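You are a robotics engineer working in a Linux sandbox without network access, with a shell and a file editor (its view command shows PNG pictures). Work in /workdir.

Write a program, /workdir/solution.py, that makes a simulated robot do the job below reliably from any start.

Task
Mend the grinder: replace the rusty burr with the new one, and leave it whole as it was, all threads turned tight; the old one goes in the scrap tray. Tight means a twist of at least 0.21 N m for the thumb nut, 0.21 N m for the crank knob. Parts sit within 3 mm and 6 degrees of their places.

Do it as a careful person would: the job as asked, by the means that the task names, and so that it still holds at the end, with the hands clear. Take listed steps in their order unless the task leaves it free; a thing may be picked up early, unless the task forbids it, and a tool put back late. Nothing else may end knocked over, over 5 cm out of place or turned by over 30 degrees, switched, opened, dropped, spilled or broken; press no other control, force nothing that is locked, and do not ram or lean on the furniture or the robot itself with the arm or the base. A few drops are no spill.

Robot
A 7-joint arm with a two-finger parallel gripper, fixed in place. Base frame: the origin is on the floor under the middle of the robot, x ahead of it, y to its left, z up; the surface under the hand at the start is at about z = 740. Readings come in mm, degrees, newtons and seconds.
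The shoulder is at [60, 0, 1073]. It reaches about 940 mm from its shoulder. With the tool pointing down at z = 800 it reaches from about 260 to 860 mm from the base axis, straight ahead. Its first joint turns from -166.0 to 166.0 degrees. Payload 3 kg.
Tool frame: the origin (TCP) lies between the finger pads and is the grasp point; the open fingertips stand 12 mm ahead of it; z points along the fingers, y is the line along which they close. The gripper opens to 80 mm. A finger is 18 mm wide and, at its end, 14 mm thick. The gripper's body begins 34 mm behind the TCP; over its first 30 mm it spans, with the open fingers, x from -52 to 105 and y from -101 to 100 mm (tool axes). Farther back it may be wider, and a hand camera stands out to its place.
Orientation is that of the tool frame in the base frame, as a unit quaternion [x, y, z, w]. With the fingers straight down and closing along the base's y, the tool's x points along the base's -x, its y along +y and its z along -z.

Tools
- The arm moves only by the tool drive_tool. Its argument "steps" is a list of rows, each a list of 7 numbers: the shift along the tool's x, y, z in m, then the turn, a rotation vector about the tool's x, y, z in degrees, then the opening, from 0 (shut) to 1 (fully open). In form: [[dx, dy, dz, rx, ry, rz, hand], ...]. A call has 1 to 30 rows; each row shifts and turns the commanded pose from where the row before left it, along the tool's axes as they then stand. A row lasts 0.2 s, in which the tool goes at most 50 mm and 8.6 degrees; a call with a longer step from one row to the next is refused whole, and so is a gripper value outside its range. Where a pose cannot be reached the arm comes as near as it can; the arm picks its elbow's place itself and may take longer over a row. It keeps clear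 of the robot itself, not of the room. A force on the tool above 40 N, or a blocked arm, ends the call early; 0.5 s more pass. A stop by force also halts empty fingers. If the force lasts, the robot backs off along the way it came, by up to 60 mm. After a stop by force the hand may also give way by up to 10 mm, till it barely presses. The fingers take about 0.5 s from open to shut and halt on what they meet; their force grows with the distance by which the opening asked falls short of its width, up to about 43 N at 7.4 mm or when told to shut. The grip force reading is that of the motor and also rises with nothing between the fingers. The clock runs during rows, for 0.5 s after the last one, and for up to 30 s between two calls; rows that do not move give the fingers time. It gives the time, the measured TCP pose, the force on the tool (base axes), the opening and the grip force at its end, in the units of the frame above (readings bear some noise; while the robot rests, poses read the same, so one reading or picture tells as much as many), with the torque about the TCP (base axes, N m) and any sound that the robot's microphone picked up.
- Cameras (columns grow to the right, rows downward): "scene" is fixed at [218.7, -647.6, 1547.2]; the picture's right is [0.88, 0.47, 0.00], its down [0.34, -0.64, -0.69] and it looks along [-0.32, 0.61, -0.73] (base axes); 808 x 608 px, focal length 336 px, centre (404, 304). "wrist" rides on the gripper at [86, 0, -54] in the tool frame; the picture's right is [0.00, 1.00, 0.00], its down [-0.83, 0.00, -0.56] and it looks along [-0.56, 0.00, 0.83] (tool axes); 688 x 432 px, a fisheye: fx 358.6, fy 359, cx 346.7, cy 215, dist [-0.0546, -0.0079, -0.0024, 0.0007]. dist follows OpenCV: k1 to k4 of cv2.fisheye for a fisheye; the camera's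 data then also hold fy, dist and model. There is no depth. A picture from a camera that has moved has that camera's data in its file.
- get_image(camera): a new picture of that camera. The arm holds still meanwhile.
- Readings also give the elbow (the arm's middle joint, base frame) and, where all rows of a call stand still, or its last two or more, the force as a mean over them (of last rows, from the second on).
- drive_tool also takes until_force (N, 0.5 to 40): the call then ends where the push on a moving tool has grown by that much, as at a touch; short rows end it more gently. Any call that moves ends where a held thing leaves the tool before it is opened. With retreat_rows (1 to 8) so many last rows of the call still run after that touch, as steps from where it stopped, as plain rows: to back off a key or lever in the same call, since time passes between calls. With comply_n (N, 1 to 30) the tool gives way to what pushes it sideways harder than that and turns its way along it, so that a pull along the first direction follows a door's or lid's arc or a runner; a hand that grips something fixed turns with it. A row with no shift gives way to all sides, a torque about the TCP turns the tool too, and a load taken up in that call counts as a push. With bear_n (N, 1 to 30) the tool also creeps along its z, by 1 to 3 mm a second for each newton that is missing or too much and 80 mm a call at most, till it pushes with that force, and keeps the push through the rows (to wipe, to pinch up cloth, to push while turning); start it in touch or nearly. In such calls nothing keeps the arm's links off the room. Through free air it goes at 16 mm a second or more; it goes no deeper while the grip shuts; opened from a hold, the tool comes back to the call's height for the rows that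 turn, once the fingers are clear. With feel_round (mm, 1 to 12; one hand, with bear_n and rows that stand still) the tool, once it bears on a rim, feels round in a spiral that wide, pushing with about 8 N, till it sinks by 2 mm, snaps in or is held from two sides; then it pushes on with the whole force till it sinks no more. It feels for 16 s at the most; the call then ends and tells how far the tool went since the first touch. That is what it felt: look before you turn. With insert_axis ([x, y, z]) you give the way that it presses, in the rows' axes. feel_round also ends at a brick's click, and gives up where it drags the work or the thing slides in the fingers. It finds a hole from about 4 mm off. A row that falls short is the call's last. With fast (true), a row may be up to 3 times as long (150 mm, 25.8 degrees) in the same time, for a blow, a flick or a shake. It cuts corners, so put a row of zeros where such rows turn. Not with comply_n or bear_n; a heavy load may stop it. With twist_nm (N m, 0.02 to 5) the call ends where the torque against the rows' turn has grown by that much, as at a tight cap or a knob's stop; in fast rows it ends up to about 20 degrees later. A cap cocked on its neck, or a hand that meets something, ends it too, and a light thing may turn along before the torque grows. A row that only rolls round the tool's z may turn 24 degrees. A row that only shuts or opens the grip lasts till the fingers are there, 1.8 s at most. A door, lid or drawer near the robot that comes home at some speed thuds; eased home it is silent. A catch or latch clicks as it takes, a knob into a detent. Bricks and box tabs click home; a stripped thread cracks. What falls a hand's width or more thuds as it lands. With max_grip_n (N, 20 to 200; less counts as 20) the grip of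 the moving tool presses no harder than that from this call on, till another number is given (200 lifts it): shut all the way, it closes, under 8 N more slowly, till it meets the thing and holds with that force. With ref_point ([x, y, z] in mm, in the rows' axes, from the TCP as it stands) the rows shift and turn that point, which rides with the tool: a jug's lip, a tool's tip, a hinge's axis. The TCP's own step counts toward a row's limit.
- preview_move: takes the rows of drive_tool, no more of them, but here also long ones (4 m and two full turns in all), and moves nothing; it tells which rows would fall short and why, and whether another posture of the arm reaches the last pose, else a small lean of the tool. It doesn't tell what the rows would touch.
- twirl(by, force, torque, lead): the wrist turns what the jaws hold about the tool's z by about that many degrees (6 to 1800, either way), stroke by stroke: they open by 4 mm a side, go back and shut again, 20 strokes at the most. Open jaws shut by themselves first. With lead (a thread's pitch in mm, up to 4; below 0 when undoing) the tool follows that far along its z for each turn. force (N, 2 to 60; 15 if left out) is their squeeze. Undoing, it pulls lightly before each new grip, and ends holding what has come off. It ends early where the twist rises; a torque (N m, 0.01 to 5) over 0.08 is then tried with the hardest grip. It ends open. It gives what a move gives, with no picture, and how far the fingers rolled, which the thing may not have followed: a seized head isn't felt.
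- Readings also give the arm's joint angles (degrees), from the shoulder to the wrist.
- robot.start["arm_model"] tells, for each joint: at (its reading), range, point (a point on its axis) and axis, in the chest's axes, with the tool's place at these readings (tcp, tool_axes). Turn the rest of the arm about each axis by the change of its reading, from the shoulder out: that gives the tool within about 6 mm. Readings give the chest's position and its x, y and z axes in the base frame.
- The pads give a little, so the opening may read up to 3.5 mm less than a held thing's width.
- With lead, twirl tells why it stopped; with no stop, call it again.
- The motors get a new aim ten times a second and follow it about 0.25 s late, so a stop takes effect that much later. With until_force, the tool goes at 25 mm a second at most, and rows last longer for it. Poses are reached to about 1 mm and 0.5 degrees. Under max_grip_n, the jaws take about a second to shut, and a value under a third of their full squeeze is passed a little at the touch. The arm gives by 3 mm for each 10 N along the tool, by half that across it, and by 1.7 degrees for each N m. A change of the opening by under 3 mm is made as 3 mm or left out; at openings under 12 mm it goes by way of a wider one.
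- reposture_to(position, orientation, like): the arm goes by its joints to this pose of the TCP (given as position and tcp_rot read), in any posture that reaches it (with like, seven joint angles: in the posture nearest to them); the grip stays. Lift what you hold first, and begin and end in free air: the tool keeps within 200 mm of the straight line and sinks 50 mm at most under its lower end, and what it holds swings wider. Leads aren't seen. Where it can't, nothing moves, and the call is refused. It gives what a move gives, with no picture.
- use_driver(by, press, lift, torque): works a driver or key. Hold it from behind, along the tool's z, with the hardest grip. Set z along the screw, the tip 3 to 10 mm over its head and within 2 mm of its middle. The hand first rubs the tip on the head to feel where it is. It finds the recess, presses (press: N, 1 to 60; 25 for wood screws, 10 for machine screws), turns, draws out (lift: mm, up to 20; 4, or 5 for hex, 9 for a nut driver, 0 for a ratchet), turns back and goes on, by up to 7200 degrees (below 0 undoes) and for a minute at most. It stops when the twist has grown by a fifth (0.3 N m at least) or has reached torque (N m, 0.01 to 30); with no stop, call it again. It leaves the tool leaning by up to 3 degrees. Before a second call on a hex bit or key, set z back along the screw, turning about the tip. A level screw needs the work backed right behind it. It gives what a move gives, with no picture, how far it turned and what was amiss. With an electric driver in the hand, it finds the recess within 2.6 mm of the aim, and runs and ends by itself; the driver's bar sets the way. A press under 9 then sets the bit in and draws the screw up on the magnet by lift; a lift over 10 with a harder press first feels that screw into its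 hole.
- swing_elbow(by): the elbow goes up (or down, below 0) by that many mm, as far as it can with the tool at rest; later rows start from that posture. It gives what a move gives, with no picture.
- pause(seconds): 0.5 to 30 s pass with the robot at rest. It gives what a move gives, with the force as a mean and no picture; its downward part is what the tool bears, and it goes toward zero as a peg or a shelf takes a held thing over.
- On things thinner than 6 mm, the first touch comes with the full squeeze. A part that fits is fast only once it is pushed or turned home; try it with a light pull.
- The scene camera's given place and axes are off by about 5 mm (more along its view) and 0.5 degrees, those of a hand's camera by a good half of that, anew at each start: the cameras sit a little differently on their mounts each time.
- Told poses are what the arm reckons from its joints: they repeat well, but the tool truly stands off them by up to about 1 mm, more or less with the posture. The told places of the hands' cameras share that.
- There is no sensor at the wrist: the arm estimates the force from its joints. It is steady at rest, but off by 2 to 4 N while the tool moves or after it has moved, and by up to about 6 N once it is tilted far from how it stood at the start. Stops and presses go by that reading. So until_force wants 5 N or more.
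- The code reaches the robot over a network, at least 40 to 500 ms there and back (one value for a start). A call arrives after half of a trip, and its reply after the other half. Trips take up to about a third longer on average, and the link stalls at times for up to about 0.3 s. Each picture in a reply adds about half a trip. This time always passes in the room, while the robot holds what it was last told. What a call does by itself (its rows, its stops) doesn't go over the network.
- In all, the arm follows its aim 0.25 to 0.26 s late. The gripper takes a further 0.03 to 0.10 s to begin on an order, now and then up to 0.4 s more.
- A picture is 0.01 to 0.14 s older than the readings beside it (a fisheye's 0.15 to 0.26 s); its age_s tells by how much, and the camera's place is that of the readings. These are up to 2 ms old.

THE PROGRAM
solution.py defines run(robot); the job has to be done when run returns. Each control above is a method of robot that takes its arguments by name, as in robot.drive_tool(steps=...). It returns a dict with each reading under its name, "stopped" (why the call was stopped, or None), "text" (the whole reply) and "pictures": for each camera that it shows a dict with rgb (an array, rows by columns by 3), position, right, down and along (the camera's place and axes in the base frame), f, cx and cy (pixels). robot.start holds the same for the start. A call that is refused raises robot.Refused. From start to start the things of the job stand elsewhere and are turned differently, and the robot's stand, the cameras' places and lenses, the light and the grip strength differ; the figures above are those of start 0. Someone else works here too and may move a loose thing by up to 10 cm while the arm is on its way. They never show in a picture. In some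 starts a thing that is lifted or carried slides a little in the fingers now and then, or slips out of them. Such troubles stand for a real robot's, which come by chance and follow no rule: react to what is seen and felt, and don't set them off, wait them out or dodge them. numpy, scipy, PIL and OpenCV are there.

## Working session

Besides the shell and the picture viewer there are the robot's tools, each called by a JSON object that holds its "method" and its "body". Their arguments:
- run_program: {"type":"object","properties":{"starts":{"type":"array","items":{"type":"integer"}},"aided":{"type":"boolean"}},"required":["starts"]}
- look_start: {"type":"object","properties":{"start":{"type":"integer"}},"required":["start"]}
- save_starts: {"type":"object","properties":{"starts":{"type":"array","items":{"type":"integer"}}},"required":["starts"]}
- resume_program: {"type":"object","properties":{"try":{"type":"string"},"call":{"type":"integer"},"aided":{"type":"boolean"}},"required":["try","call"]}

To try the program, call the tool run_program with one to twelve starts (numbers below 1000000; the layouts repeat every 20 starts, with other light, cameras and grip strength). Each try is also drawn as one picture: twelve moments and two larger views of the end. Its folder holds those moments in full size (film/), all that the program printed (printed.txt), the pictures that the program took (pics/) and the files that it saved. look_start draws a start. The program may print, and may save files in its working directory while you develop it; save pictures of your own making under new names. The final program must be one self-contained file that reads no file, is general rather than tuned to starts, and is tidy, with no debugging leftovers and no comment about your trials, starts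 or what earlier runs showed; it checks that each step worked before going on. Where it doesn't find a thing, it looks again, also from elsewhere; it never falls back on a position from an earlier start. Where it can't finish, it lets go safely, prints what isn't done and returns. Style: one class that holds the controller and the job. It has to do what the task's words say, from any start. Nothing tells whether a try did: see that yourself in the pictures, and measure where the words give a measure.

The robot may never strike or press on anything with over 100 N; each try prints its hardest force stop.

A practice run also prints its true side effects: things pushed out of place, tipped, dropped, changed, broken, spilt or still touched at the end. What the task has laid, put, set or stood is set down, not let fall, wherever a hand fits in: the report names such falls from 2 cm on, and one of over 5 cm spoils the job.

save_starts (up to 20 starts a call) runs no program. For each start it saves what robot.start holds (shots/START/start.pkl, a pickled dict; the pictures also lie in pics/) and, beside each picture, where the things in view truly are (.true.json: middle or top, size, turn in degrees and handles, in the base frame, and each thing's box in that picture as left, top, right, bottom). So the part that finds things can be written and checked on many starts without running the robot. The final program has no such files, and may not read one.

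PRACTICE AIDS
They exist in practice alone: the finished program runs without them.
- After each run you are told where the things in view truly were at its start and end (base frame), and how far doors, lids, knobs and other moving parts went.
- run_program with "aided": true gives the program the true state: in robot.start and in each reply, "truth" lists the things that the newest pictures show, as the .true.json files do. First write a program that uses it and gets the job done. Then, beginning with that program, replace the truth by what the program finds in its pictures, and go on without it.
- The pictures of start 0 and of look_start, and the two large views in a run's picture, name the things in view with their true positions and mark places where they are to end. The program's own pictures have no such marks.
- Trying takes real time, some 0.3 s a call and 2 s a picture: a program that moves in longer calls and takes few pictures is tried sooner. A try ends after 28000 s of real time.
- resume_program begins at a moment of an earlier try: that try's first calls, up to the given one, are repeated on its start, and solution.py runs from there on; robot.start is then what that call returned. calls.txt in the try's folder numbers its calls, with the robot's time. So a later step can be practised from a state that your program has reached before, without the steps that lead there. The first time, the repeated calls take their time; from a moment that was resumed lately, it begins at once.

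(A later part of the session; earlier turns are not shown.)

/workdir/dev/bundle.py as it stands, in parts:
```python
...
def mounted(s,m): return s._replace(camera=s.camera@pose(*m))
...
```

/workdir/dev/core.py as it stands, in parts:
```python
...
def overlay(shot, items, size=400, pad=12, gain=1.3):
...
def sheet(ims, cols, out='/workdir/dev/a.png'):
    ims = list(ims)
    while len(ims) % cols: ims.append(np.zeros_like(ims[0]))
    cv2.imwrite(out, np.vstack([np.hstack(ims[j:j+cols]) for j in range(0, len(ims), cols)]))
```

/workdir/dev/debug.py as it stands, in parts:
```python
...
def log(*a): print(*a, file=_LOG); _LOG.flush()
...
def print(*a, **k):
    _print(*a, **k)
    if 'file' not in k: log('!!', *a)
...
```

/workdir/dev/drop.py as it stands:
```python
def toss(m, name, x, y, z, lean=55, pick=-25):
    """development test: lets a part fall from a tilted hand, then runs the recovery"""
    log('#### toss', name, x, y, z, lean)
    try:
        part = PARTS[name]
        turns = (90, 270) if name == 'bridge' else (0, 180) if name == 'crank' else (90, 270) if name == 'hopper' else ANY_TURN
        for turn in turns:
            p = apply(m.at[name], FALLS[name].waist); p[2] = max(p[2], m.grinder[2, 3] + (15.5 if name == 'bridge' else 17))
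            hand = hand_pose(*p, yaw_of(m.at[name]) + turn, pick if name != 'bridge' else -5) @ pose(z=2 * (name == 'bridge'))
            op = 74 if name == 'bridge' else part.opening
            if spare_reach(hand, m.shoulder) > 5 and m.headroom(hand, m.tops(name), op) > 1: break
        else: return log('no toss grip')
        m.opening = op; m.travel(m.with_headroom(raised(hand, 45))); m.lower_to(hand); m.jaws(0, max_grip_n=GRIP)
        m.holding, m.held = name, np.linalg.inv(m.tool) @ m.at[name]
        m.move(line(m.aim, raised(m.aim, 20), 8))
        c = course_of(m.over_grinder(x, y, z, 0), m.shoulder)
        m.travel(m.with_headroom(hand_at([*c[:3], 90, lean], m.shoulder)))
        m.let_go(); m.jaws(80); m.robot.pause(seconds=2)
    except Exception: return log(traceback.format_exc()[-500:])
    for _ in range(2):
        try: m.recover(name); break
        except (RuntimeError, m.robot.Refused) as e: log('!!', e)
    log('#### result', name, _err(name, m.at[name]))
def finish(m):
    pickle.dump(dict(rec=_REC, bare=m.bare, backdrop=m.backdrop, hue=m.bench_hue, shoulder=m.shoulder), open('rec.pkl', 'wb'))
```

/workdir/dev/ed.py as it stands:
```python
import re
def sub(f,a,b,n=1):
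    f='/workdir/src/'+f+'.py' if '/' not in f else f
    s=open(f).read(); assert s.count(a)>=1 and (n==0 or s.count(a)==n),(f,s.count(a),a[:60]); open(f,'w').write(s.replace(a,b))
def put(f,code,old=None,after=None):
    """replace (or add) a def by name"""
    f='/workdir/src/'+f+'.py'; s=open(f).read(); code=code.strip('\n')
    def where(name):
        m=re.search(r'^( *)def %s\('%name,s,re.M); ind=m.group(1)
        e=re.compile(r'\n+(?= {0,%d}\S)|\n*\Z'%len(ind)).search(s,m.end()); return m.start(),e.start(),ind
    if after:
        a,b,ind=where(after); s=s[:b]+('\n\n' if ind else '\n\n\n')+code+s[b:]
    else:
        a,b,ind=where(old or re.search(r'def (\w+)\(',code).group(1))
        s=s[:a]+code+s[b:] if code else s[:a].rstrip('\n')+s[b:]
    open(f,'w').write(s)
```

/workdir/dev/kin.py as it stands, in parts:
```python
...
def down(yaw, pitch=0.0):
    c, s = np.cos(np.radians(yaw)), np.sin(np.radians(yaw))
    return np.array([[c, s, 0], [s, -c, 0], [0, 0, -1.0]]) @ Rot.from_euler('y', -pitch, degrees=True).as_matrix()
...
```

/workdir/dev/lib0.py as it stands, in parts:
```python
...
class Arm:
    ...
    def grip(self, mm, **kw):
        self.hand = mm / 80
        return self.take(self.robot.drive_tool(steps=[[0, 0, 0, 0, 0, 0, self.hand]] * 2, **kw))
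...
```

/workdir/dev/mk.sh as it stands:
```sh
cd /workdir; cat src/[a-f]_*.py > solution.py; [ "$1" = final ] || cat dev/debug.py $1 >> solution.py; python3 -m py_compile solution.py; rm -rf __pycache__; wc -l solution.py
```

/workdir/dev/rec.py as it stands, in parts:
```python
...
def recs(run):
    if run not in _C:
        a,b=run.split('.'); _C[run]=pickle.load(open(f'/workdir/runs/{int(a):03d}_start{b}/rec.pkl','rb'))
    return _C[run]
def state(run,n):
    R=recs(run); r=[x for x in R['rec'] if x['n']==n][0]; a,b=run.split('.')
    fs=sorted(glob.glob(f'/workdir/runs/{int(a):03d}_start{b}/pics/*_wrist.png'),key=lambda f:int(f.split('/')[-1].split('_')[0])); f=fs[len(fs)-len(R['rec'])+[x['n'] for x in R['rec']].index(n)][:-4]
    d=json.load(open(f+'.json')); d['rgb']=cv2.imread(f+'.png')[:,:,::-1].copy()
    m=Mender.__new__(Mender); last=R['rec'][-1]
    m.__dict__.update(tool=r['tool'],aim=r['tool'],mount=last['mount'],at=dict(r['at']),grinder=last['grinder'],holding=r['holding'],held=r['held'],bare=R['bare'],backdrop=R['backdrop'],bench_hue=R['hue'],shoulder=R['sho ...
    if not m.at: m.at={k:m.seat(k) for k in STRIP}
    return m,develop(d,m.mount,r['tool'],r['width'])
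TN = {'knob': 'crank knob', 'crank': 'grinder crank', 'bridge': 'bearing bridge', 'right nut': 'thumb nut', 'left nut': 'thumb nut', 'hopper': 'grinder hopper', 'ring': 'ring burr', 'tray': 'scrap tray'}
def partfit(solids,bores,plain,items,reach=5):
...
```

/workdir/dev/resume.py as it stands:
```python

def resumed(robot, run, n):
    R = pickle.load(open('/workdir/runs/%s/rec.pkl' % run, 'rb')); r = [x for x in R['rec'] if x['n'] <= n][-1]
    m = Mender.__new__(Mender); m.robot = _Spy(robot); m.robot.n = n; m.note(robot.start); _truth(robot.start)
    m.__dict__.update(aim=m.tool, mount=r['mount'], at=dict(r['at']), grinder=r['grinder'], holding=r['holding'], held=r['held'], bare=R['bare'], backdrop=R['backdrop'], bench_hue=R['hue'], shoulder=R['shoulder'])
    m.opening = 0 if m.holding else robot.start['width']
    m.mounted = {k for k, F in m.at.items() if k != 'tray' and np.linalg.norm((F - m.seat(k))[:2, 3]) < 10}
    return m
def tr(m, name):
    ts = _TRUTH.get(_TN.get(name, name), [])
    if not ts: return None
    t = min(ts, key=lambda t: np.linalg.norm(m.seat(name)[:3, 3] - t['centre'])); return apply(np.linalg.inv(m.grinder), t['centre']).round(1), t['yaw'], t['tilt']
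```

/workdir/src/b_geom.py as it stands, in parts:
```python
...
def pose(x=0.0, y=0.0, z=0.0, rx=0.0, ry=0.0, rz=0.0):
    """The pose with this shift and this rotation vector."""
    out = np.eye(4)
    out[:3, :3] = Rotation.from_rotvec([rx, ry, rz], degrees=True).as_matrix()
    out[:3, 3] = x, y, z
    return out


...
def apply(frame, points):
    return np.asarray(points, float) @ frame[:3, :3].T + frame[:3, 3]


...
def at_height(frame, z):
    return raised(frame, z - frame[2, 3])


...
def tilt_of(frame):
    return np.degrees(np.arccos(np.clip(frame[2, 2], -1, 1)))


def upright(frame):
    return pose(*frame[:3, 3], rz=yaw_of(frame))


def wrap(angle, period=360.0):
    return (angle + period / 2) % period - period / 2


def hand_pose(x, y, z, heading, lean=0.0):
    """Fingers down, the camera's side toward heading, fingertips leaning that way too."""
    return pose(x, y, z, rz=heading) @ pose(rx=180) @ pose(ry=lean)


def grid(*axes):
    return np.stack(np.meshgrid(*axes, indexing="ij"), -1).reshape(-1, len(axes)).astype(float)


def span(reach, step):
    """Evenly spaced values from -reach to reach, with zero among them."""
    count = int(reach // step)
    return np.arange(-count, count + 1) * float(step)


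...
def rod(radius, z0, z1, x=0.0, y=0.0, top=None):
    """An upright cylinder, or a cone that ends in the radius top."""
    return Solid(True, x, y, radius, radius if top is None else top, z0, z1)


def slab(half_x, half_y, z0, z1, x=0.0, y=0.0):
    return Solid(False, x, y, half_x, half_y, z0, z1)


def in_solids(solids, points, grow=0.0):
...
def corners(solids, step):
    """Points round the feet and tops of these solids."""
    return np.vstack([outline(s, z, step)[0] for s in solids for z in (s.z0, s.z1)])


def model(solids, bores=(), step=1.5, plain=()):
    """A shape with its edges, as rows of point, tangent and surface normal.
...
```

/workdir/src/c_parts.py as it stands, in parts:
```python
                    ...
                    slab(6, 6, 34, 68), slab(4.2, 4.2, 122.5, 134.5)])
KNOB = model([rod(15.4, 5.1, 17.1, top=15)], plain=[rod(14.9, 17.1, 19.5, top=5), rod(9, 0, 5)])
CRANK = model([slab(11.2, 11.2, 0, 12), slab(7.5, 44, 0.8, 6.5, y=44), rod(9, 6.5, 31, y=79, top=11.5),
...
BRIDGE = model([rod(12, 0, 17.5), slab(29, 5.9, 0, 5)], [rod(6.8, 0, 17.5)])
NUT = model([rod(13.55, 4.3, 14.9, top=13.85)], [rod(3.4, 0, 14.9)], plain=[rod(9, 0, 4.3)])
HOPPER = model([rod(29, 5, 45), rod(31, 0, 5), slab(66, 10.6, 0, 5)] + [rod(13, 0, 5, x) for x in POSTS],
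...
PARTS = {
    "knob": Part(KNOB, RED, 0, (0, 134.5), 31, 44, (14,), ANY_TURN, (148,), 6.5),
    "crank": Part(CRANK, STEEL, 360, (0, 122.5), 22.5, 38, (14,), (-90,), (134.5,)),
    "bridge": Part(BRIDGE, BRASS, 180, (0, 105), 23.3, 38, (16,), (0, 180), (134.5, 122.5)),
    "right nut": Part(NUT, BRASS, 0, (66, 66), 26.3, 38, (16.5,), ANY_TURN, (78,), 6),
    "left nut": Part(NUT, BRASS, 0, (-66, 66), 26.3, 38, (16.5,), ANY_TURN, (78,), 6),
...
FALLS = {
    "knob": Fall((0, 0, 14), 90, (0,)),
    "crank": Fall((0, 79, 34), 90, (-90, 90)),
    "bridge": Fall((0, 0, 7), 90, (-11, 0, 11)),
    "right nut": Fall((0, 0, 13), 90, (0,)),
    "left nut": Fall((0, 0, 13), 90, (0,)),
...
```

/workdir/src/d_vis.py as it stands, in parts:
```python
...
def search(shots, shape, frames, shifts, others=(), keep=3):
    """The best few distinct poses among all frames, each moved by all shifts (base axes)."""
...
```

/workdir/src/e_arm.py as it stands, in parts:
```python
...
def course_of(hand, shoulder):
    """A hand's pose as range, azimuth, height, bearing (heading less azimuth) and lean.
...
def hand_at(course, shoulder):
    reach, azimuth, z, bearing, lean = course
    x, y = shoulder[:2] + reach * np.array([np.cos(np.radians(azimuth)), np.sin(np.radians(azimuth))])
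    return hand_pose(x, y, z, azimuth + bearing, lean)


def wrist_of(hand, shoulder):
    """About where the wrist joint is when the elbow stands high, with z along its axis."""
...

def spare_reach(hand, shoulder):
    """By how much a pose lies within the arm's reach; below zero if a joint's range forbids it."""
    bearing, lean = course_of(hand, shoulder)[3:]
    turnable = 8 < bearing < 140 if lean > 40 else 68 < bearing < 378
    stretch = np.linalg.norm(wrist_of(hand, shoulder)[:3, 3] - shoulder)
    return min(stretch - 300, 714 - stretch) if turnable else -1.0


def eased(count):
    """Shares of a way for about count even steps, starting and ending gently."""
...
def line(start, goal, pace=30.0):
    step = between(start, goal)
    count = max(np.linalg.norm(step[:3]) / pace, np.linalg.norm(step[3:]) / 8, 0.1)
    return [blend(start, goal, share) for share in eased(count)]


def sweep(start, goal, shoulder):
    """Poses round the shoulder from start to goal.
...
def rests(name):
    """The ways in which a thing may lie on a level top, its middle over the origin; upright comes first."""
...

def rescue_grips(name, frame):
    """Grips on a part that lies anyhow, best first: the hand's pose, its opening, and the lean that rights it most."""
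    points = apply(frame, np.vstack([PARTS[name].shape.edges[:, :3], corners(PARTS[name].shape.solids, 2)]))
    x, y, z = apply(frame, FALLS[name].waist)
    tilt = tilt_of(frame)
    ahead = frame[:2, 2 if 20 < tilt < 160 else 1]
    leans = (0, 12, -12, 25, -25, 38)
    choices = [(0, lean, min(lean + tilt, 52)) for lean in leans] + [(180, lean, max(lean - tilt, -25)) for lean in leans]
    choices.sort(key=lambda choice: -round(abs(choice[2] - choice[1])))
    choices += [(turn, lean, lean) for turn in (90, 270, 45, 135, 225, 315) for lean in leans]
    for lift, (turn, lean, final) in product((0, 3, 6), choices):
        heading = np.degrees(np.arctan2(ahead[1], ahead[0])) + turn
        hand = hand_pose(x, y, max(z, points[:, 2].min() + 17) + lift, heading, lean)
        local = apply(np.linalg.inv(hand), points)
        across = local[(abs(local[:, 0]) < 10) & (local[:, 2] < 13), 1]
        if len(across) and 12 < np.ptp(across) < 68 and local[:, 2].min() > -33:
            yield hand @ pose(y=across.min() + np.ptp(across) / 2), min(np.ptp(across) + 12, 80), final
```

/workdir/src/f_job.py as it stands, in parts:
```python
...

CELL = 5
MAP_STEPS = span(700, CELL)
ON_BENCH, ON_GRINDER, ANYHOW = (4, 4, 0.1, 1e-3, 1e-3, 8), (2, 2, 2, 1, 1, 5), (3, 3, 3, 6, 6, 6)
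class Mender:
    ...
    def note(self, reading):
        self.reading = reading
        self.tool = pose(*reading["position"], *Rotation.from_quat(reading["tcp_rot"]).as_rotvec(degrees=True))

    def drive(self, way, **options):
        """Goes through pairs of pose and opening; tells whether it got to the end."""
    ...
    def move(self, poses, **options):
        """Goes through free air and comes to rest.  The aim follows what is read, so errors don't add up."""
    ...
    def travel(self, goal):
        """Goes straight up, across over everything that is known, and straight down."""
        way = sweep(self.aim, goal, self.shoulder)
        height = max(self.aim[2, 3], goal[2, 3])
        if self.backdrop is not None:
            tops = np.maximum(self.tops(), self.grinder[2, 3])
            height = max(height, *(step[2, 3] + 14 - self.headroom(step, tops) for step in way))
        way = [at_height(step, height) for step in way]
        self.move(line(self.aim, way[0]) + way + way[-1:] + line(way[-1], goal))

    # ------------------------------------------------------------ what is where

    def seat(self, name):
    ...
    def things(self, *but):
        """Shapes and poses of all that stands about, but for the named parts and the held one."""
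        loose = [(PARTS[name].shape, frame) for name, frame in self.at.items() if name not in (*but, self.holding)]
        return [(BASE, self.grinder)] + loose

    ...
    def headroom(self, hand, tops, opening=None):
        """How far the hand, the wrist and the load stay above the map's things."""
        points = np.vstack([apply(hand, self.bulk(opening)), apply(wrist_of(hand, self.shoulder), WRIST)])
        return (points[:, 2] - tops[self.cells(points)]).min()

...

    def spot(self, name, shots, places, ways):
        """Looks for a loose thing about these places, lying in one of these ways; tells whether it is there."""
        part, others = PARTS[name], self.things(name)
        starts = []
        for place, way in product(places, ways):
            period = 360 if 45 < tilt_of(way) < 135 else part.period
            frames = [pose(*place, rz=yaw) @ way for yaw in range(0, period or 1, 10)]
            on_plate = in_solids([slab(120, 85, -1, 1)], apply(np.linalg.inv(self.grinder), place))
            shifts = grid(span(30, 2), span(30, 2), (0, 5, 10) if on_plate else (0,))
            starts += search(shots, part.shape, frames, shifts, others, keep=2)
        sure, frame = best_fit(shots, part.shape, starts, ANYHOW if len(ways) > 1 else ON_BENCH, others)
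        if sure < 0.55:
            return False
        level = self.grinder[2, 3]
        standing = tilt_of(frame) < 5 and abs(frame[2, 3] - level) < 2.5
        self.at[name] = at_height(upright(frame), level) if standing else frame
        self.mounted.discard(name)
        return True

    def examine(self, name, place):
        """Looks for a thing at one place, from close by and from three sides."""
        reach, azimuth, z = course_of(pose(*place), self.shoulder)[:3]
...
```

```bash
cd /workdir && cut -c1-240 runs/026_start0/log.txt | head -70; cat runs/026_start0/printed.txt | tail
```

```text
  #5 swing [-65.6, 54.1, -18.0, 86.8, -12.5, 48.9, 116.6]
80 -25 680:[-18 86 -12 48 116] 600:[-33 108 1 38 110] 540:[-41 121 11 32 104] 480:[-45 133 15 26 102] 420:[-48 144 19 21 101] 360:[-50 154 25 17 99]
80 0 680:[-29 91 34 43 80] 600:[-28 112 37 33 75] 540:[-27 124 39 26 72] 480:[-26 135 41 20 69] 420:[-24 146 46 14 65] 360:[-18 155 54 7 59]
80 20 680:[-16 92 48 45 63] 600:[-15 111 53 37 55] 540:[-14 123 57 33 49] 480:[-11 134 62 28 43] 420:[-9 143 69 24 35] 360:[-8 152 78 22 26]
80 38 680:[-9 89 60 54 50] 600:[-9 108 65 49 41] 540:[-8 120 69 46 34] 480:[-7 131 72 44 28] 420:[-7 141 76 42 21] 360:[-8 150 80 41 14]
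  #34 swing [-78.6, 47.2, -5.2, 99.3, -41.9, 28.5, 99.6]
120 -25 680:[-5 99 -41 28 99] 600:[-10 116 -49 20 109] 540:[-24 129 -47 12 111] 480:[-40 141 -38 2 108] 420:[-49 152 -26 -5 102] 360:[-54 162 -23 -11 103]
120 0 680:[2 93 -2 38 61] 600:[2 114 -3 27 62] 540:[2 127 -2 20 62] 480:[2 138 -4 14 63] 420:[1 149 -3 8 63] 360:[0 159 -3 2 62]
120 20 680:[15 81 3 56 52] 600:[17 104 5 45 49] 540:[18 118 8 38 46] 480:[21 131 9 32 44] 420:[23 142 13 26 40] 360:[27 152 17 21 36]
120 38 680:[20 64 10 75 47] 600:[22 92 12 63 42] 540:[24 108 13 56 39] 480:[24 121 16 50 35] 420:[27 133 18 45 31] 360:[27 143 22 41 26]
150 -25 680:[-14 107 -28 6 61] 600:[-25 123 -33 -3 69] 540:[-35 135 -32 -11 72] 480:[-43 146 -28 -19 71] 420:[-48 156 -26 -27 72] 360:[-37 166 -3 -33 53]
150 0 680:[5 93 -6 37 33] 600:[5 113 -7 27 35] 540:[5 127 -7 20 35] 480:[4 138 -7 14 35] 420:[3 149 -10 8 37] 360:[1 159 -10 2 38]
150 20 680:[12 72 -1 67 28] 600:[13 98 -1 54 27] 540:[13 113 0 47 26] 480:[15 126 0 41 25] 420:[15 138 3 35 22] 360:[18 149 4 29 20]
150 38 X [-95.  82.  15.  31.   2. 102.  27.] the hand fell short of its goa XX
  #92 swing [-86.7, 41.0, 0.9, 112.7, -6.8, 1.5, 5.5]
180 -25 680:[1 109 -22 0 18] 600:[-5 126 -22 -11 20] 540:[-11 137 -20 -19 20] 480:[-15 148 -17 -27 18] X [-80.  30.  -5. 158.  -4. -33.   5.] the hand fell short of its goa
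180 0 680:[3 93 -4 38 2] 600:[2 113 -3 27 2] 540:[3 126 -4 21 3] 480:[2 138 -4 14 3] 420:[1 149 -4 8 3] 360:[0 160 -5 1 3]
180 20 680:[3 68 -3 71 1] 600:[3 95 -3 58 1] 540:[4 110 -3 51 2] 480:[4 124 -2 44 1] 420:[3 136 -2 38 1] 360:[4 147 -3 32 2]
180 38 X [-86.  83.   4.  26.  -3. 107.   1.] the hand fell short of its goa XX
210 -25 680:[21 108 -1 5 -39] 600:[24 125 -1 -4 -40] 540:[27 137 -2 -11 -40] 480:[28 147 -4 -17 -40] 420:[28 157 -7 -25 -39] 360:[34 166 -1 -32 -49]
210 0 680:[-3 93 4 37 -32] 600:[-3 114 5 27 -33] 540:[-3 126 5 20 -33] 480:[-3 138 6 14 -34] 420:[-3 149 7 8 -35] 360:[-1 160 8 2 -36]
210 20 680:[-11 71 1 67 -27] 600:[-12 97 0 55 -27] 540:[-13 113 0 47 -26] 480:[-13 126 -2 41 -24] 420:[-15 137 -3 35 -22] 360:[-16 149 -5 29 -20]
  #132 swing [-74.7, 81.1, -19.0, 26.6, 1.6, 107.1, -28.7]
210 38 X [-75.  81. -15.  33.  -2. 101. -27.] the hand fell short of its goa
240 -25 680:[14 101 29 24 -92] 600:[21 118 35 15 -100] 540:[28 129 41 9 -107] 480:[39 140 47 3 -115] 420:[51 149 51 -3 -122] 360:[60 159 49 -12 -125]
240 0 680:[-10 93 13 38 -67] 600:[-10 113 14 28 -69] 540:[-10 126 14 21 -70] 480:[-9 138 16 15 -71] 420:[-7 149 17 8 -73] 360:[-3 159 20 2 -75]
240 20 680:[-22 81 3 56 -56] 600:[-25 104 3 44 -55] 540:[-27 118 2 38 -53] 480:[-28 131 0 31 -51] 420:[-31 142 -2 25 -48] 360:[-35 153 -5 20 -44]
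240 38 680:[-28 63 -2 75 -50] 600:[-31 92 -3 62 -48] 540:[-32 108 -5 55 -45] 480:[-34 121 -7 49 -42] 420:[-36 133 -9 43 -38] 360:[-38 144 -11 39 -34]
290 -25 680:[14 82 12 55 -124] 600:[16 104 15 45 -129] 540:[17 118 18 39 -132] 480:[19 130 21 33 -137] 420:[22 141 26 28 -142] 360:[26 151 32 24 -148]
290 0 680:[0 93 0 38 -110] 600:[0 113 0 27 -110] 540:[0 127 0 20 -110] 480:[0 138 0 14 -110] 420:[0 149 0 8 -110] 360:[0 160 0 1 -110]
290 20 680:[-21 97 -7 30 -95] 600:[-24 117 -10 19 -91] 540:[-28 129 -13 13 -87] 480:[-33 140 -16 7 -83] 420:[-40 151 -18 2 -79] 360:[-47 161 -19 -3 -76]
  #183 swing [-61.1, 51.5, -21.4, 97.0, -39.8, 33.6, -65.4]
290 38 680:[-21 97 -39 33 -65] 600:[-27 114 -46 26 -55] 540:[-32 126 -53 23 -47] 480:[-37 135 -60 20 -38] 420:[-41 144 -69 18 -27] 360:[-45 152 -78 18 -16]
360 -25 680:[26 56 -23 84 -170] 600:[29 89 -24 69 -165] 540:[30 105 -24 61 -164] 480:[31 119 -25 55 -162] 420:[32 131 -24 48 -162] 360:[33 143 -24 42 -162]
360 0 680:[27 91 -32 42 -161] 600:[26 112 -34 32 -157] 540:[25 124 -35 26 -154] 480:[25 136 -39 19 -151] 420:[22 146 -43 13 -147] 360:[16 156 -50 7 -142]
360 20 680:[15 104 -46 11 -145] 600:[6 120 -52 1 -136] 540:[-9 130 -58 -8 -127] 480:[-32 141 -55 -22 -125] 420:[-38 153 -42 -30 -135] 360:[-3 166 -2 -32 -177]
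  #216 swing [-83.5, 43.9, -2.5, 116.7, -4.8, -18.4, -174.7]
360 38 680:[-3 113 -6 -21 -172] 600:[-3 129 -3 -31 -175] X [ -82.   44.   -4.  132.   -4.  -33. -175.] the hand fell short of its goa
```

```bash
cd /workdir && cat > /tmp/p.py <<'EOF'
exec(open('/workdir/dev/ed.py').read())
put('e_arm', '''
def spare_reach(hand, shoulder):
    """By how much a pose lies within the arm's reach; below zero if a joint's range forbids it."""
    reach, _, _, bearing, lean = course_of(hand, shoulder)
    outward = lean * np.cos(np.radians(bearing))
    allowed = 8 < bearing < 140 if lean > 40 else 68 < bearing < 378 and outward < reach / 14 - 6
    stretch = np.linalg.norm(wrist_of(hand, shoulder)[:3, 3] - shoulder)
    return min(stretch - 300, 714 - stretch) if allowed else -1.0
''')
sub('f_job', '''line(way[-1], goal))
''', '''line(way[-1], goal))
        if abs(self.reading["joint angles"][2]) > 50:
            self.note(self.robot.swing_elbow(by=200))
''')
sub('f_job', 'across over everything that is known, and straight down."""', 'across over everything that is known, and straight down; keeps the elbow high."""')
EOF
python3 /tmp/p.py; python3 - <<'EOF'
exec(open('/workdir/dev/rec.py').read())
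ns=[r['n'] for r in recs('23.0')['rec']]
def items(name,sel,h):
    out=[]
    for n in sel:
        m,s=state('23.0',n); ts=[t for t in m.truth.get(TN[name],[]) if t['tilt']>170]
        if ts: out.append((s,pose(*ts[0]['centre'][:2],m.grinder[2,3]+h,rx=180),[2,2,.3,.1,.1,.001],m.things(name)))
    return out
print(m.grinder[2,3]) if 0 else None
r1=partfit([rod(13.55, 4.3, 14.9, top=13.85),rod(6.5,0,4.3)], [rod(3.4, 0, 14.9)],[],items('right nut',[n for n in ns if 231<n<390 and n!=311],15))
r2=partfit([rod(15.4, 5.1, 17.1, top=15),rod(7.5,0,5.1)], [rod(3.3, 0, 14)],[rod(14.9, 17.1, 19.5, top=5)],items('knob',[404,406,408,418,420,426,428],20))
sheet([overlay(s,[(pl,F,o)],400) for s,pl,F,o,d in r1[:3]+r2[:3]],3)
print([d[2].round(1) for *_,d in r1+r2])
EOF
```

```text
rim r13.6 z4.3 @0,0                      n 2016 sure 0.91 [0.29 0.77]
rim r13.8 z14.9 @0,0                     n  999 sure 0.58 [-0.54  0.79]
rim r6.5 z0.0 @0,0                       n  972 sure 0.55 [0.24 0.74]
rim r6.5 z4.3 @0,0                       n  504 sure 0.87 [0.06 0.98]
rim r3.4 z0.0 @0,0                       n  576 sure 0.90 [0.02 0.47]
wall r13.6-13.8 z4.3-14.9 @0,0           n  984 sure 0.80 [-0.06  0.  ]
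wall r6.5-6.5 z0.0-4.3 @0,0              n  416 sure 0.64 [-0.  0.]
rim r15.4 z5.1 @0,0                      n  448 sure 0.88 [0.37 0.66]
rim r15.0 z17.1 @0,0                     n  189 sure 0.70 [ 0.28 -1.23]
rim r7.5 z0.0 @0,0                       n  217 sure 0.62 [ 0.48 -0.13]
rim r7.5 z5.1 @0,0                       n  109 sure 0.90 [0.07 0.91]
rim r3.3 z0.0 @0,0                       n  112 sure 0.89 [-0.07  0.31]
wall r15.4-15.0 z5.1-17.1 @0,0           n  217 sure 0.83 [0.33 0.01]
wall r7.5-7.5 z0.0-5.1 @0,0              n   76 sure 0.84 [0.11 0.  ]
[np.float64(-0.0), np.float64(-0.1), np.float64(-0.2), np.float64(-0.1), np.float64(-0.2), np.float64(-0.2), np.float64(-0.0), np.float64(-0.1), np.float64(-0.2), np.float64(0.0), np.float64(-0.1), np.float64(-0.2), np.float64(-0.0), np.float64(-0.1), np.float64(-0.2), np.float64(0.0), np.float64(-0.2), np.float64(-0.2), np.float64(0.0), np.float64(-0.1), np.float64(-0.2), np.float64(-0.0), np.float64(-0.1), np.float64(-0.1), np.float64(0.0), np.float64(-0.1), np.float64(-0.2), np.float64(-0.1), np.float64(-0.1), np.float64(-0.2), np.float64(-0.1), np.float64(-0.1), np.float64(-0.2), np.float64(-0.0), np.float64(-0.1), np.float64(-0.2), np.float64(-0.3), np.float64(-0.5), np.float64(-0.2), np.float64(-0.4), np.float64(-0.4), np.float64(-0.4), np.float64(-0.5)]
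```

View /workdir/dev/a.png

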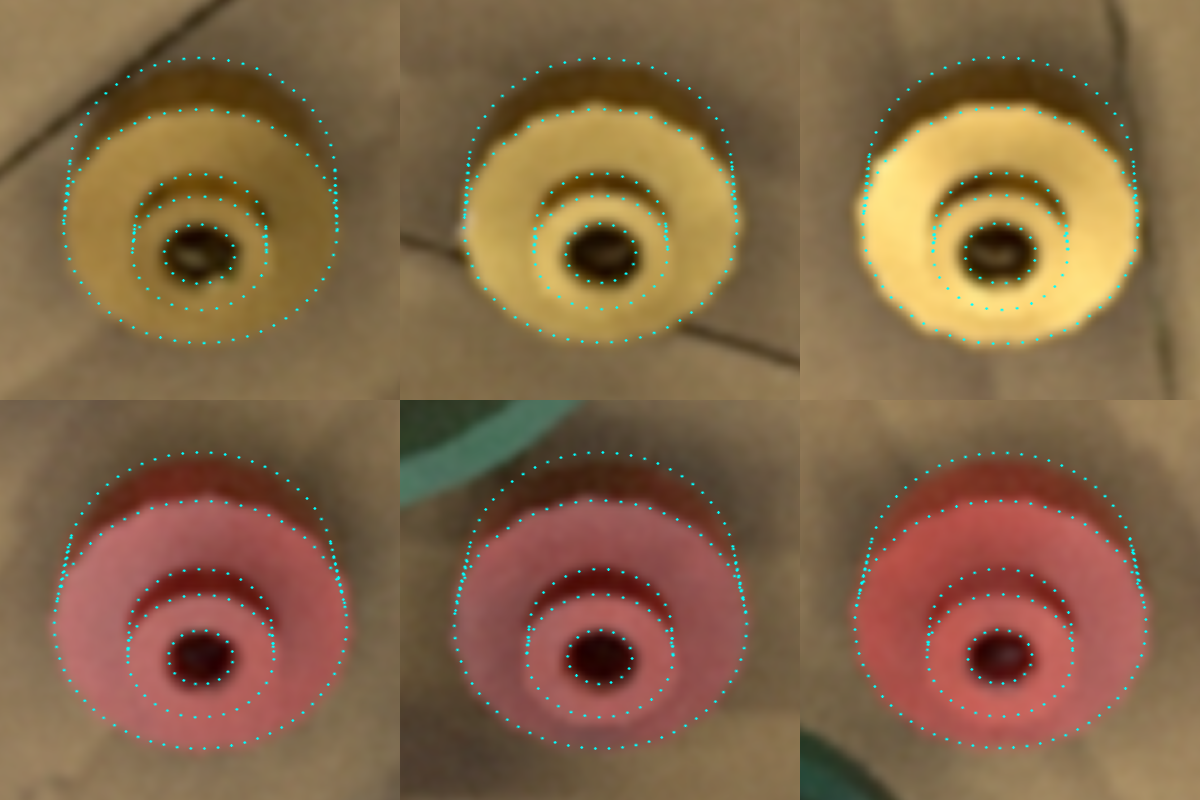

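```bash
cd /workdir && cat > /tmp/p.py <<'EOF'
exec(open('/workdir/dev/ed.py').read())
sub('c_parts', 'KNOB = model([rod(15.4, 5.1, 17.1, top=15)], plain=[rod(14.9, 17.1, 19.5, top=5), rod(9, 0, 5)])', 'KNOB = model([rod(15.5, 5.3, 17.1, top=15), rod(7.8, 0, 5.3)], [rod(3.3, 0, 14)], plain=[rod(14.9, 17.1, 19.5, top=5)])')
sub('c_parts', 'NUT = model([rod(13.55, 4.3, 14.9, top=13.85)], [rod(3.4, 0, 14.9)], plain=[rod(9, 0, 4.3)])', 'NUT = model([rod(13.65, 4.5, 14.9, top=13.8), rod(6.6, 0, 4.5)], [rod(3.4, 0, 14.9)])')
put('f_job', '''
    def spot(self, name, shots, places, ways):
        """Looks for a loose thing about these places, lying in one of these ways; tells whether it is there."""
        part, others, level = PARTS[name], self.things(name), self.grinder[2, 3]
        best, found = 0.55, None
        for place, way in product(places, ways):
            period = 360 if 45 < tilt_of(way) < 135 else part.period
            frames = [pose(*place, rz=yaw) @ way for yaw in range(0, period or 1, 10)]
            by_plate = in_solids([slab(120, 85, -1, 1)], apply(np.linalg.inv(self.grinder), place))
            shifts = grid(span(30, 2), span(30, 2), (0, 5, 10) if by_plate else (0,))
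            starts = search(shots, part.shape, frames, shifts, others, keep=2)
            sure, frame = best_fit(shots, part.shape, starts, ANYHOW if len(ways) > 1 else ON_BENCH, others)
            if sure > best and apply(frame, corners(part.shape.solids, 2))[:, 2].min() > level - 2.5:
                best, found = sure, frame
        if found is None:
            return False
        standing = tilt_of(found) < 5 and found[2, 3] < level + 2.5
        self.at[name] = at_height(upright(found), level) if standing else found
        self.mounted.discard(name)
        return True
''')
put('e_arm', '''
def rescue_grips(name, frame):
    """Grips on a part that lies anyhow, best first: the hand's pose, its opening, and the lean that rights it most."""
    shape, lying = PARTS[name].shape, 20 < tilt_of(frame) < 160
    points = apply(frame, np.vstack([shape.edges[:, :3], corners(shape.solids, 2)]))
    x, y, z = np.maximum(apply(frame, FALLS[name].waist), [-np.inf, -np.inf, points[:, 2].min() + 17])
    heading = np.degrees(np.arctan2(*frame[1::-1, 2 if lying else 1]))
    grips = []
    for lift, turn, lean in product((0, 3, 6), range(0, 360, 30), (0, 12, -12, 25, -25, 38)):
        hand = hand_pose(x, y, z + lift, heading + turn, lean)
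        local = apply(np.linalg.inv(hand), points)
        across = local[(abs(local[:, 0]) < 10) & (local[:, 2] < 13), 1]
        if len(across) and 12 < np.ptp(across) < 68 and local[:, 2].min() > -33:
            tilt, final = min((tilt_of(hand @ pose(ry=final - lean) @ np.linalg.inv(hand) @ frame), final)
                              for final in (-25, -12, 0, 12, 25, 38, 52))
            askew = turn % 180 != 0 and (lying or PARTS[name].period == 180)
            cost = tilt + 4 * lift + abs(lean) / 10 + askew * (60 + abs(wrap(turn, 90)))
            grips.append((cost, hand @ pose(y=across.min() + np.ptp(across) / 2), np.ptp(across) + 12, final))
    return [grip[1:] for grip in sorted(grips, key=lambda grip: grip[0])]
''')
EOF
python3 /tmp/p.py; python3 - <<'EOF'
exec(open('/workdir/dev/rec.py').read())
_b=best_fit
def best_fit(*a):
    r=_b(*a); print('   ',round(r[0],2),round(tilt_of(r[1])),r[1][:3,3]); return r
for name,ns in (('right nut',(234,236,238)),('knob',(404,406,408))):
    shots=[state('23.0',n)[1] for n in ns]; m,s=state('23.0',ns[-1]); m.mounted=set()
    c=[t for t in m.truth[TN[name]] if t['tilt']>100][0]['centre']
    t0=time.time(); print(m.spot(name,shots,[np.array([*c[:2],m.grinder[2,3]])],rests(name)),time.time()-t0)
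    tops=np.maximum(m.tops(name),m.grinder[2,3])
    for h,o,f in rescue_grips(name,m.at[name])[:16]: print(course_of(h,m.shoulder).round(),round(o),f,round(spare_reach(h,m.shoulder)),round(m.headroom(h,tops,o),1))
EOF
```

```text
    0.81 1 [407.04 353.46 734.65]
    0.81 179 [406.86 353.42 754.03]
    0.33 90 [408.38 347.73 754.49]
True 2.193152904510498
[495.  46. 756. 375. -25.] 39 52 205 -54.4
[495.  46. 756.  45. -25.] 39 52 -1 -8.3
[495.  46. 756. 345. -25.] 39 52 205 -95.6
[495.  46. 756.  75. -25.] 39 52 157 -6.2
[495.  46. 756. 315. -25.] 40 52 189 -32.4
[495.  46. 756. 105. -25.] 39 52 122 -14.8
[495.  46. 756. 285. -25.] 40 52 156 0.2
[495.  46. 756. 135. -25.] 40 52 101 -14.8
[495.  46. 756. 255. -25.] 39 52 122 -8.2
[495.  46. 756. 165. -25.] 40 52 95 0.2
[495.  46. 756. 225. -25.] 39 52 101 0.2
[495.  46. 756. 195. -25.] 39 52 95 0.2
[495.  46. 756. 375. -12.] 39 52 161 -21.2
[495.  46. 756.  45. -12.] 39 52 -1 -0.2
[495.  46. 756. 345. -12.] 39 52 161 -5.2
[495.  46. 756.  75. -12.] 39 52 136 1.5
    0.62 6 [503.28 227.31 738.22]
    0.82 179 [502.87 226.46 759.21]
    0.36 91 [495.47 228.4  756.12]
True 2.418088674545288
[497.  27. 757. 155. -25.] 43 52 98 -44.6
[497.  27. 757. 125. -25.] 43 52 107 -44.6
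[497.  27. 757. 185. -25.] 43 52 78 -26.7
[497.  27. 757.  95. -25.] 43 52 135 -44.6
[497.  27. 757. 215. -25.] 43 52 99 -23.9
[497.  27. 757.  65. -25.] 43 52 -1 -35.8
[497.  27. 757. 245. -25.] 43 52 114 -26.7
[497.  27. 757. 395. -25.] 43 52 -1 -2.1
[497.  27. 757. 275. -25.] 43 52 146 -44.6
[497.  27. 757. 365. -25.] 43 52 201 -38.7
[497.  27. 757. 305. -25.] 43 52 181 -44.6
[497.  27. 757. 335. -25.] 43 52 206 -44.6
[497.  27. 757. 155. -12.] 43 52 95 -43.3
[497.  27. 757. 125. -12.] 43 52 108 -43.3
[497.  27. 757. 185. -12.] 43 52 91 -23.5
[497.  27. 757.  95. -12.] 43 52 125 -42.5
```

```bash
cd /workdir && cat > /tmp/x.py <<'EOF'
def run(robot):
    m = resumed(robot, '021_start0', 214)
    try:
        for name in ('right nut', 'knob', 'bridge', 'new burr', 'ring', 'crank', 'hopper', 'rusty burr'):
            x, y, _ = apply(np.linalg.inv(m.grinder), apply(m.at[name], FALLS[name].waist)).round()
            toss(m, name, x, y, 40, 62)
    except Exception: log(traceback.format_exc()[-900:])
    finish(m)
EOF
sed -i 's/for _ in range(2):/for _ in range(1):/; s/format_exc()\[-500:\]/format_exc()[-100:]/' dev/drop.py
sh dev/mk.sh "dev/resume.py dev/drop.py /tmp/x.py"
```

```text
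1431 solution.py
```

{"method": "resume_program", "body": {"try": "021_start0", "call": 214, "aided": true}}

```text
start 0: the program ran to its end; ended at 814 s after 88 calls; force stops 0; side effects: cm hopper is still touched; picture: runs/027_start0/film.png
truly, at the start (base frame, mm): new burr middle [660.0, 313.0, 755.0], turned -158.0 degrees; ring burr middle [550.0, 409.0, 787.0], turned -45.0 degrees; grinder hopper middle [550.0, 409.0, 822.0], turned -45.0 degrees; bearing bridge middle [550.0, 409.0, 854.0], turned -45.0 degrees; grinder crank middle [578.0, 437.0, 890.0], turned -45.0 degrees; thumb nut middle [503.0, 455.0, 814.0], turned -45.0 degrees; thumb nut middle [597.0, 362.0, 814.0], turned -45.0 degrees; crank knob middle [550.0, 409.0, 884.0], turned -45.0 degrees; scrap tray top [424.0, 678.0, 744.0], turned -153.0 degrees; scrap tray middle [424.0, 678.0, 752.0], turned -63.0 degrees
truly, at the end (base frame, mm): new burr middle [660.0, 313.0, 755.0], turned -158.0 degrees; grinder hopper middle [645.0, 70.0, 774.0], turned -53.0 degrees; bearing bridge middle [366.0, 479.0, 749.0], turned -28.0 degrees; grinder crank middle [683.0, 206.0, 753.0], turned 126.0 degrees; thumb nut middle [437.0, 522.0, 747.0], turned 81.0 degrees; thumb nut middle [407.0, 356.0, 747.0], turned 25.0 degrees; crank knob middle [443.0, 333.0, 750.0], turned -167.0 degrees; scrap tray top [424.0, 678.0, 744.0], turned -153.0 degrees
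```

```bash
cd /workdir && cut -c1-170 runs/027_start0/log.txt | grep -v "press\|== recover" | head -120
```

```text
#### toss right nut -80.0 -139.0 40 62
  #218 swing [27.6, 31.3, 21.5, 118.2, -17.9, 58.8, -177.6]
  #225 let_go 25.2 [496.  48. 804.  90.  62.] tilt 87
== hunt right nut #229 t=616 cpu=1
  #232 swing [111.6, -13.9, -62.5, 145.9, -18.6, 41.9, 19.0]
  #236 swing [162.7, -31.3, -120.7, 135.4, -47.5, 37.3, -107.1]
  #239 swing [162.7, -31.1, -120.6, 135.2, -46.9, 37.8, 12.6]
!! the hand fell short of its goal
#### result right nut ERR [-20.5  16.9  57.5] yaw 50.8/25.0 tilt 86.8/180
#### toss knob 20.0 -159.0 40 62
  #243 swing [162.3, -34.2, -145.5, 138.5, -85.0, -2.8, 25.0]
raise RuntimeError("the hand fell short of its goal")
RuntimeError: the hand fell short of its goal

#### toss bridge -179.0 -80.0 40 62
raise RuntimeError("the hand fell short of its goal")
RuntimeError: the hand fell short of its goal

#### toss new burr 145.0 10.0 40 62
raise RuntimeError("the hand fell short of its goal")
RuntimeError: the hand fell short of its goal

#### toss ring -180.0 -200.0 40 62
  #255 swing [121.0, 30.1, -50.2, 141.2, -1.1, 28.5, 112.9]
  #260 let_go 57.3 [451.  61. 844.  90.  62.] tilt 87
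== hunt ring #264 t=710 cpu=2
  #269 swing [128.9, -9.2, -107.2, 158.6, -25.0, 20.8, -122.4]
  #272 swing [145.6, -4.0, -120.5, 159.5, -11.3, 18.8, -11.9]
  #275 swing [145.5, -4.2, -120.4, 159.4, -11.7, 19.1, 108.4]
  spot ring False [0.13 0.12 0.12 0.1 ] ERR [-47.4  23.5  91.4] yaw 59.8/85.0 tilt 87.1/180
  #279 swing [160.6, -19.5, -109.9, 142.5, -33.3, 35.3, -116.1]
  #282 swing [158.7, -12.1, -106.6, 143.3, -20.9, 35.1, -5.0]
!! the hand fell short of its goal
#### result ring ERR [-47.4  23.5  91.4] yaw 59.8/85.0 tilt 87.1/180
#### toss crank 238.0 -110.0 40 62
  #286 swing [158.6, -35.3, -146.2, 127.7, -2.1, 4.6, -46.1]
raise RuntimeError("the hand fell short of its goal")
RuntimeError: the hand fell short of its goal

#### toss hopper 120.0 -220.0 40 62
  #294 swing [139.4, -23.9, -119.6, 154.4, 31.0, -4.7, -78.8]
raise RuntimeError("the hand fell short of its goal")
RuntimeError: the hand fell short of its goal

#### toss rusty burr -300.0 -120.0 40 62
raise RuntimeError("the hand fell short of its goal")
RuntimeError: the hand fell short of its goal
```

```bash
cd /workdir && cat > /tmp/p.py <<'EOF'
exec(open('/workdir/dev/ed.py').read())
put('f_job', '''
    def straighten(self):
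        """Where the upper arm has crept round, lifts the hand high and takes a posture with the elbow on top."""
        _, azimuth, _, bearing, lean = course_of(self.aim, self.shoulder)
        if abs(self.reading["joint angles"][2]) < (90 if lean > 40 else 50) or self.holding:
            return
        self.drive([(step, self.opening) for step in line(self.aim, at_height(self.aim, ALOFT))])
        bearing = np.clip(bearing, 130, 280)
        goal = hand_at([560, azimuth, ALOFT, bearing, 0], self.shoulder)
        self.note(self.robot.reposture_to(position=goal[:3, 3].tolist(),
                                          orientation=Rotation.from_matrix(goal[:3, :3]).as_quat().tolist(),
                                          like=[float(azimuth), 5, 0, 115, 0, 60, float(180 - bearing)]))
        self.aim = self.tool

    def travel(self, goal):
        """Goes straight up, across over everything that is known, and straight down."""
        self.straighten()
        way = sweep(self.aim, goal, self.shoulder)
        height = max(self.aim[2, 3], goal[2, 3])
        if self.backdrop is not None:
            tops = np.maximum(self.tops(), self.grinder[2, 3])
            height = max(height, *(step[2, 3] + 14 - self.headroom(step, tops) for step in way))
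        way = [at_height(step, height) for step in way]
        self.move(line(self.aim, way[0]) + way + way[-1:] + line(way[-1], goal))
''', old='travel')
sub('f_job', 'CELL = 5\n', 'ALOFT = 1090.0\nCELL = 5\n')
EOF
python3 /tmp/p.py; sh dev/mk.sh "dev/resume.py dev/drop.py /tmp/x.py"
```

```text
1444 solution.py
```

{"method": "resume_program", "body": {"try": "021_start0", "call": 214, "aided": true}}

```text
start 0: the program ran to its end; ended at 1520 s after 290 calls; force stops 0; side effects: none; picture: runs/028_start0/film.png
truly, at the start (base frame, mm): new burr middle [660.0, 313.0, 755.0], turned -158.0 degrees; ring burr middle [550.0, 409.0, 787.0], turned -45.0 degrees; grinder hopper middle [550.0, 409.0, 822.0], turned -45.0 degrees; bearing bridge middle [550.0, 409.0, 854.0], turned -45.0 degrees; grinder crank middle [578.0, 437.0, 890.0], turned -45.0 degrees; thumb nut middle [503.0, 455.0, 814.0], turned -45.0 degrees; thumb nut middle [597.0, 362.0, 814.0], turned -45.0 degrees; crank knob middle [550.0, 409.0, 884.0], turned -45.0 degrees; scrap tray top [424.0, 678.0, 744.0], turned -153.0 degrees; scrap tray middle [424.0, 678.0, 752.0], turned -63.0 degrees
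truly, at the end (base frame, mm): new burr middle [660.0, 313.0, 757.0], turned 123.0 degrees; ring burr middle [279.0, 420.0, 753.0], turned 165.0 degrees; grinder hopper middle [480.0, 167.0, 762.0], turned -28.0 degrees; bearing bridge middle [733.0, 225.0, 752.0], turned 168.0 degrees; grinder crank middle [611.0, 186.0, 768.0], turned -128.0 degrees; thumb nut middle [437.0, 522.0, 747.0], turned 81.0 degrees; thumb nut middle [355.0, 321.0, 747.0], turned -125.0 degrees; crank knob middle [465.0, 296.0, 750.0], turned -148.0 degrees; rusty burr middle [253.0, 536.0, 755.0], turned 21.0 degrees; scrap tray top [424.0, 678.0, 744.0], turned -153.0 degrees; scrap tray middle [424.0, 678.0, 752.0], turned -63.0 degrees
```

```bash
cd /workdir && cut -c1-170 runs/028_start0/log.txt | grep -v "press\|== recover" | head -120
```

```text
#### toss right nut -80.0 -139.0 40 62
  #224 let_go 25.2 [495.  48. 806.  90.  62.] tilt 87
== hunt right nut #228 t=614 cpu=1
  #238 swing [57.3, 1.3, -11.5, 114.1, 0.2, 64.5, -19.9]
  spot right nut True [0.79 0.79 0.32 0.31] ERR [ 17.3 -19.5 -59.5] yaw 1.2/48.0 tilt 179.1/87
== rescue right nut #241 t=650 cpu=4
  #250 let_go 26.9 [435.  48. 758.  75.  52.] tilt 102
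  spot right nut True [0.81 0.8  0.33 0.27] ERR [-1.1 -0.2 -0.2] yaw -148.2/-149.0 tilt 90.2/90
== rescue right nut #258 t=706 cpu=7
  #260 swing [40.0, 1.4, 8.2, 113.9, -0.1, 64.7, 49.8]
  #267 let_go 25.2 [436.  48. 756.  75.  52.] tilt 26
  #270 swing [33.9, 1.3, 14.2, 114.0, -0.2, 64.7, 49.9]
  spot right nut True [0.86 0.54 0.3  0.29] ERR [-0.6 -0.5  0.5] yaw 1.9/-125.0 tilt 0.0/0
#### result right nut ERR [-0.6 -0.5  0.5] yaw 1.9/-125.0 tilt 0.0/0
#### toss knob 20.0 -159.0 40 62
  #284 let_go 29.6 [482.  36. 817.  90.  62.] tilt 87
== hunt knob #288 t=797 cpu=10
  #293 swing [44.6, 1.4, -7.7, 114.0, 0.1, 64.7, -8.1]
  spot knob True [0.76 0.5  0.31 0.29] ERR [-1.6 -0.8 -0. ] yaw 0.3/56.0 tilt 0.0/0
== rescue knob #300 t=830 cpu=13
  spot knob True [0.84 0.51 0.31 0.27] ERR [-0.3 -1.1 -0. ] yaw -0.8/-148.0 tilt 0.0/0
#### result knob ERR [-0.3 -1.1 -0. ] yaw -0.8/-148.0 tilt 0.0/0
#### toss bridge -179.0 -80.0 40 62
  #322 let_go 56.9 [568.  57. 844.  90.  62.] tilt 67
== hunt bridge #326 t=908 cpu=16
  spot bridge True [0.84 0.84 0.52 0.52 0.38 0.35] ERR [ 22.9 -18.6 -94.8] yaw 54.3/58.0 tilt 179.4/67
== rescue bridge #336 t=935 cpu=23
  #344 let_go 57.3 [709.  18. 758. 240. -25.] tilt 116
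  spot bridge True [0.81 0.8  0.8  0.8  0.8  0.8 ] ERR [-0.1  0.6 -0.3] yaw 167.9/168.0 tilt 88.7/90
== rescue bridge #351 t=980 cpu=31
!! the hand fell short of its goal
#### result bridge ERR [-0.1  0.6 -0.3] yaw 167.9/168.0 tilt 88.7/90
#### toss new burr 145.0 10.0 40 62
  #361 let_go 23.1 [676.  28. 787.  90.  62.] tilt 87
== hunt new burr #365 t=1027 cpu=31
  spot new burr False [0.3  0.29 0.27 0.25 0.25 0.23] ERR [-8.4 15.3 27.6] yaw 110.6/123.0 tilt 86.7/112
  spot new burr False [0.45 0.45 0.44 0.42 0.4  0.33] ERR [-8.4 15.3 27.6] yaw 110.6/123.0 tilt 86.7/112
  #386 swing [45.2, 1.4, -7.8, 114.0, 0.1, 64.6, -7.9]
  spot new burr False [0.32 0.27 0.27 0.26 0.25 0.25] ERR [-8.4 15.3 27.6] yaw 110.6/123.0 tilt 86.7/112
  spot new burr False [0.48 0.47 0.46 0.46 0.46 0.46] ERR [-8.4 15.3 27.6] yaw 110.6/123.0 tilt 86.7/112
  #404 swing [46.3, 1.3, -7.0, 114.0, 0.1, 64.7, 49.9]
  spot new burr False [0.44 0.44 0.44 0.43 0.43 0.42] ERR [-8.4 15.3 27.6] yaw 110.6/123.0 tilt 86.7/112
  spot new burr False [0.34 0.34 0.32 0.31 0.3  0.3 ] ERR [-8.4 15.3 27.6] yaw 110.6/123.0 tilt 86.7/112
  spot new burr False [0.38 0.37 0.37 0.36 0.36 0.35] ERR [-8.4 15.3 27.6] yaw 110.6/123.0 tilt 86.7/112
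  spot new burr False [0.3  0.29 0.28 0.24 0.23 0.23] ERR [-8.4 15.3 27.6] yaw 110.6/123.0 tilt 86.7/112
  spot new burr False [0.49 0.47 0.46 0.41 0.34 0.33] ERR [-8.4 15.3 27.6] yaw 110.6/123.0 tilt 86.7/112
  #446 swing [30.6, 1.3, -3.5, 114.1, 0.0, 64.7, 49.8]
  spot new burr False [0.47 0.45 0.44 0.44 0.42 0.38] ERR [-8.4 15.3 27.6] yaw 110.6/123.0 tilt 86.7/112
  spot new burr False [0.47 0.47 0.47 0.41 0.39 0.36] ERR [-8.4 15.3 27.6] yaw 110.6/123.0 tilt 86.7/112
  spot new burr False [0.25 0.24 0.21 0.21 0.18 0.18] ERR [-8.4 15.3 27.6] yaw 110.6/123.0 tilt 86.7/112
  #471 swing [-10.2, 1.4, -3.7, 113.9, 0.1, 64.7, 49.7]
  spot new burr False [0.23 0.21 0.2  0.19 0.19 0.19] ERR [-8.4 15.3 27.6] yaw 110.6/123.0 tilt 86.7/112
  spot new burr False [0.26 0.26 0.26 0.23 0.23 0.15] ERR [-8.4 15.3 27.6] yaw 110.6/123.0 tilt 86.7/112
  on_grinder new burr False [0.21 0.27 0.27 0.27] [114.  20.  44.] ERR [-8.4 15.3 27.6] yaw 110.6/123.0 tilt 86.7/112
!! the new burr is not to be seen
#### result new burr ERR [-8.4 15.3 27.6] yaw 110.6/123.0 tilt 86.7/112
#### toss ring -180.0 -200.0 40 62
raise RuntimeError("the hand fell short of its goal")
RuntimeError: the hand fell short of its goal

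#### toss crank 238.0 -110.0 40 62
raise RuntimeError("the hand fell short of its goal")
RuntimeError: the hand fell short of its goal

#### toss hopper 120.0 -220.0 40 62
raise RuntimeError("the hand fell short of its goal")
RuntimeError: the hand fell short of its goal

#### toss rusty burr -300.0 -120.0 40 62
raise RuntimeError("the hand fell short of its goal")
RuntimeError: the hand fell short of its goal
```

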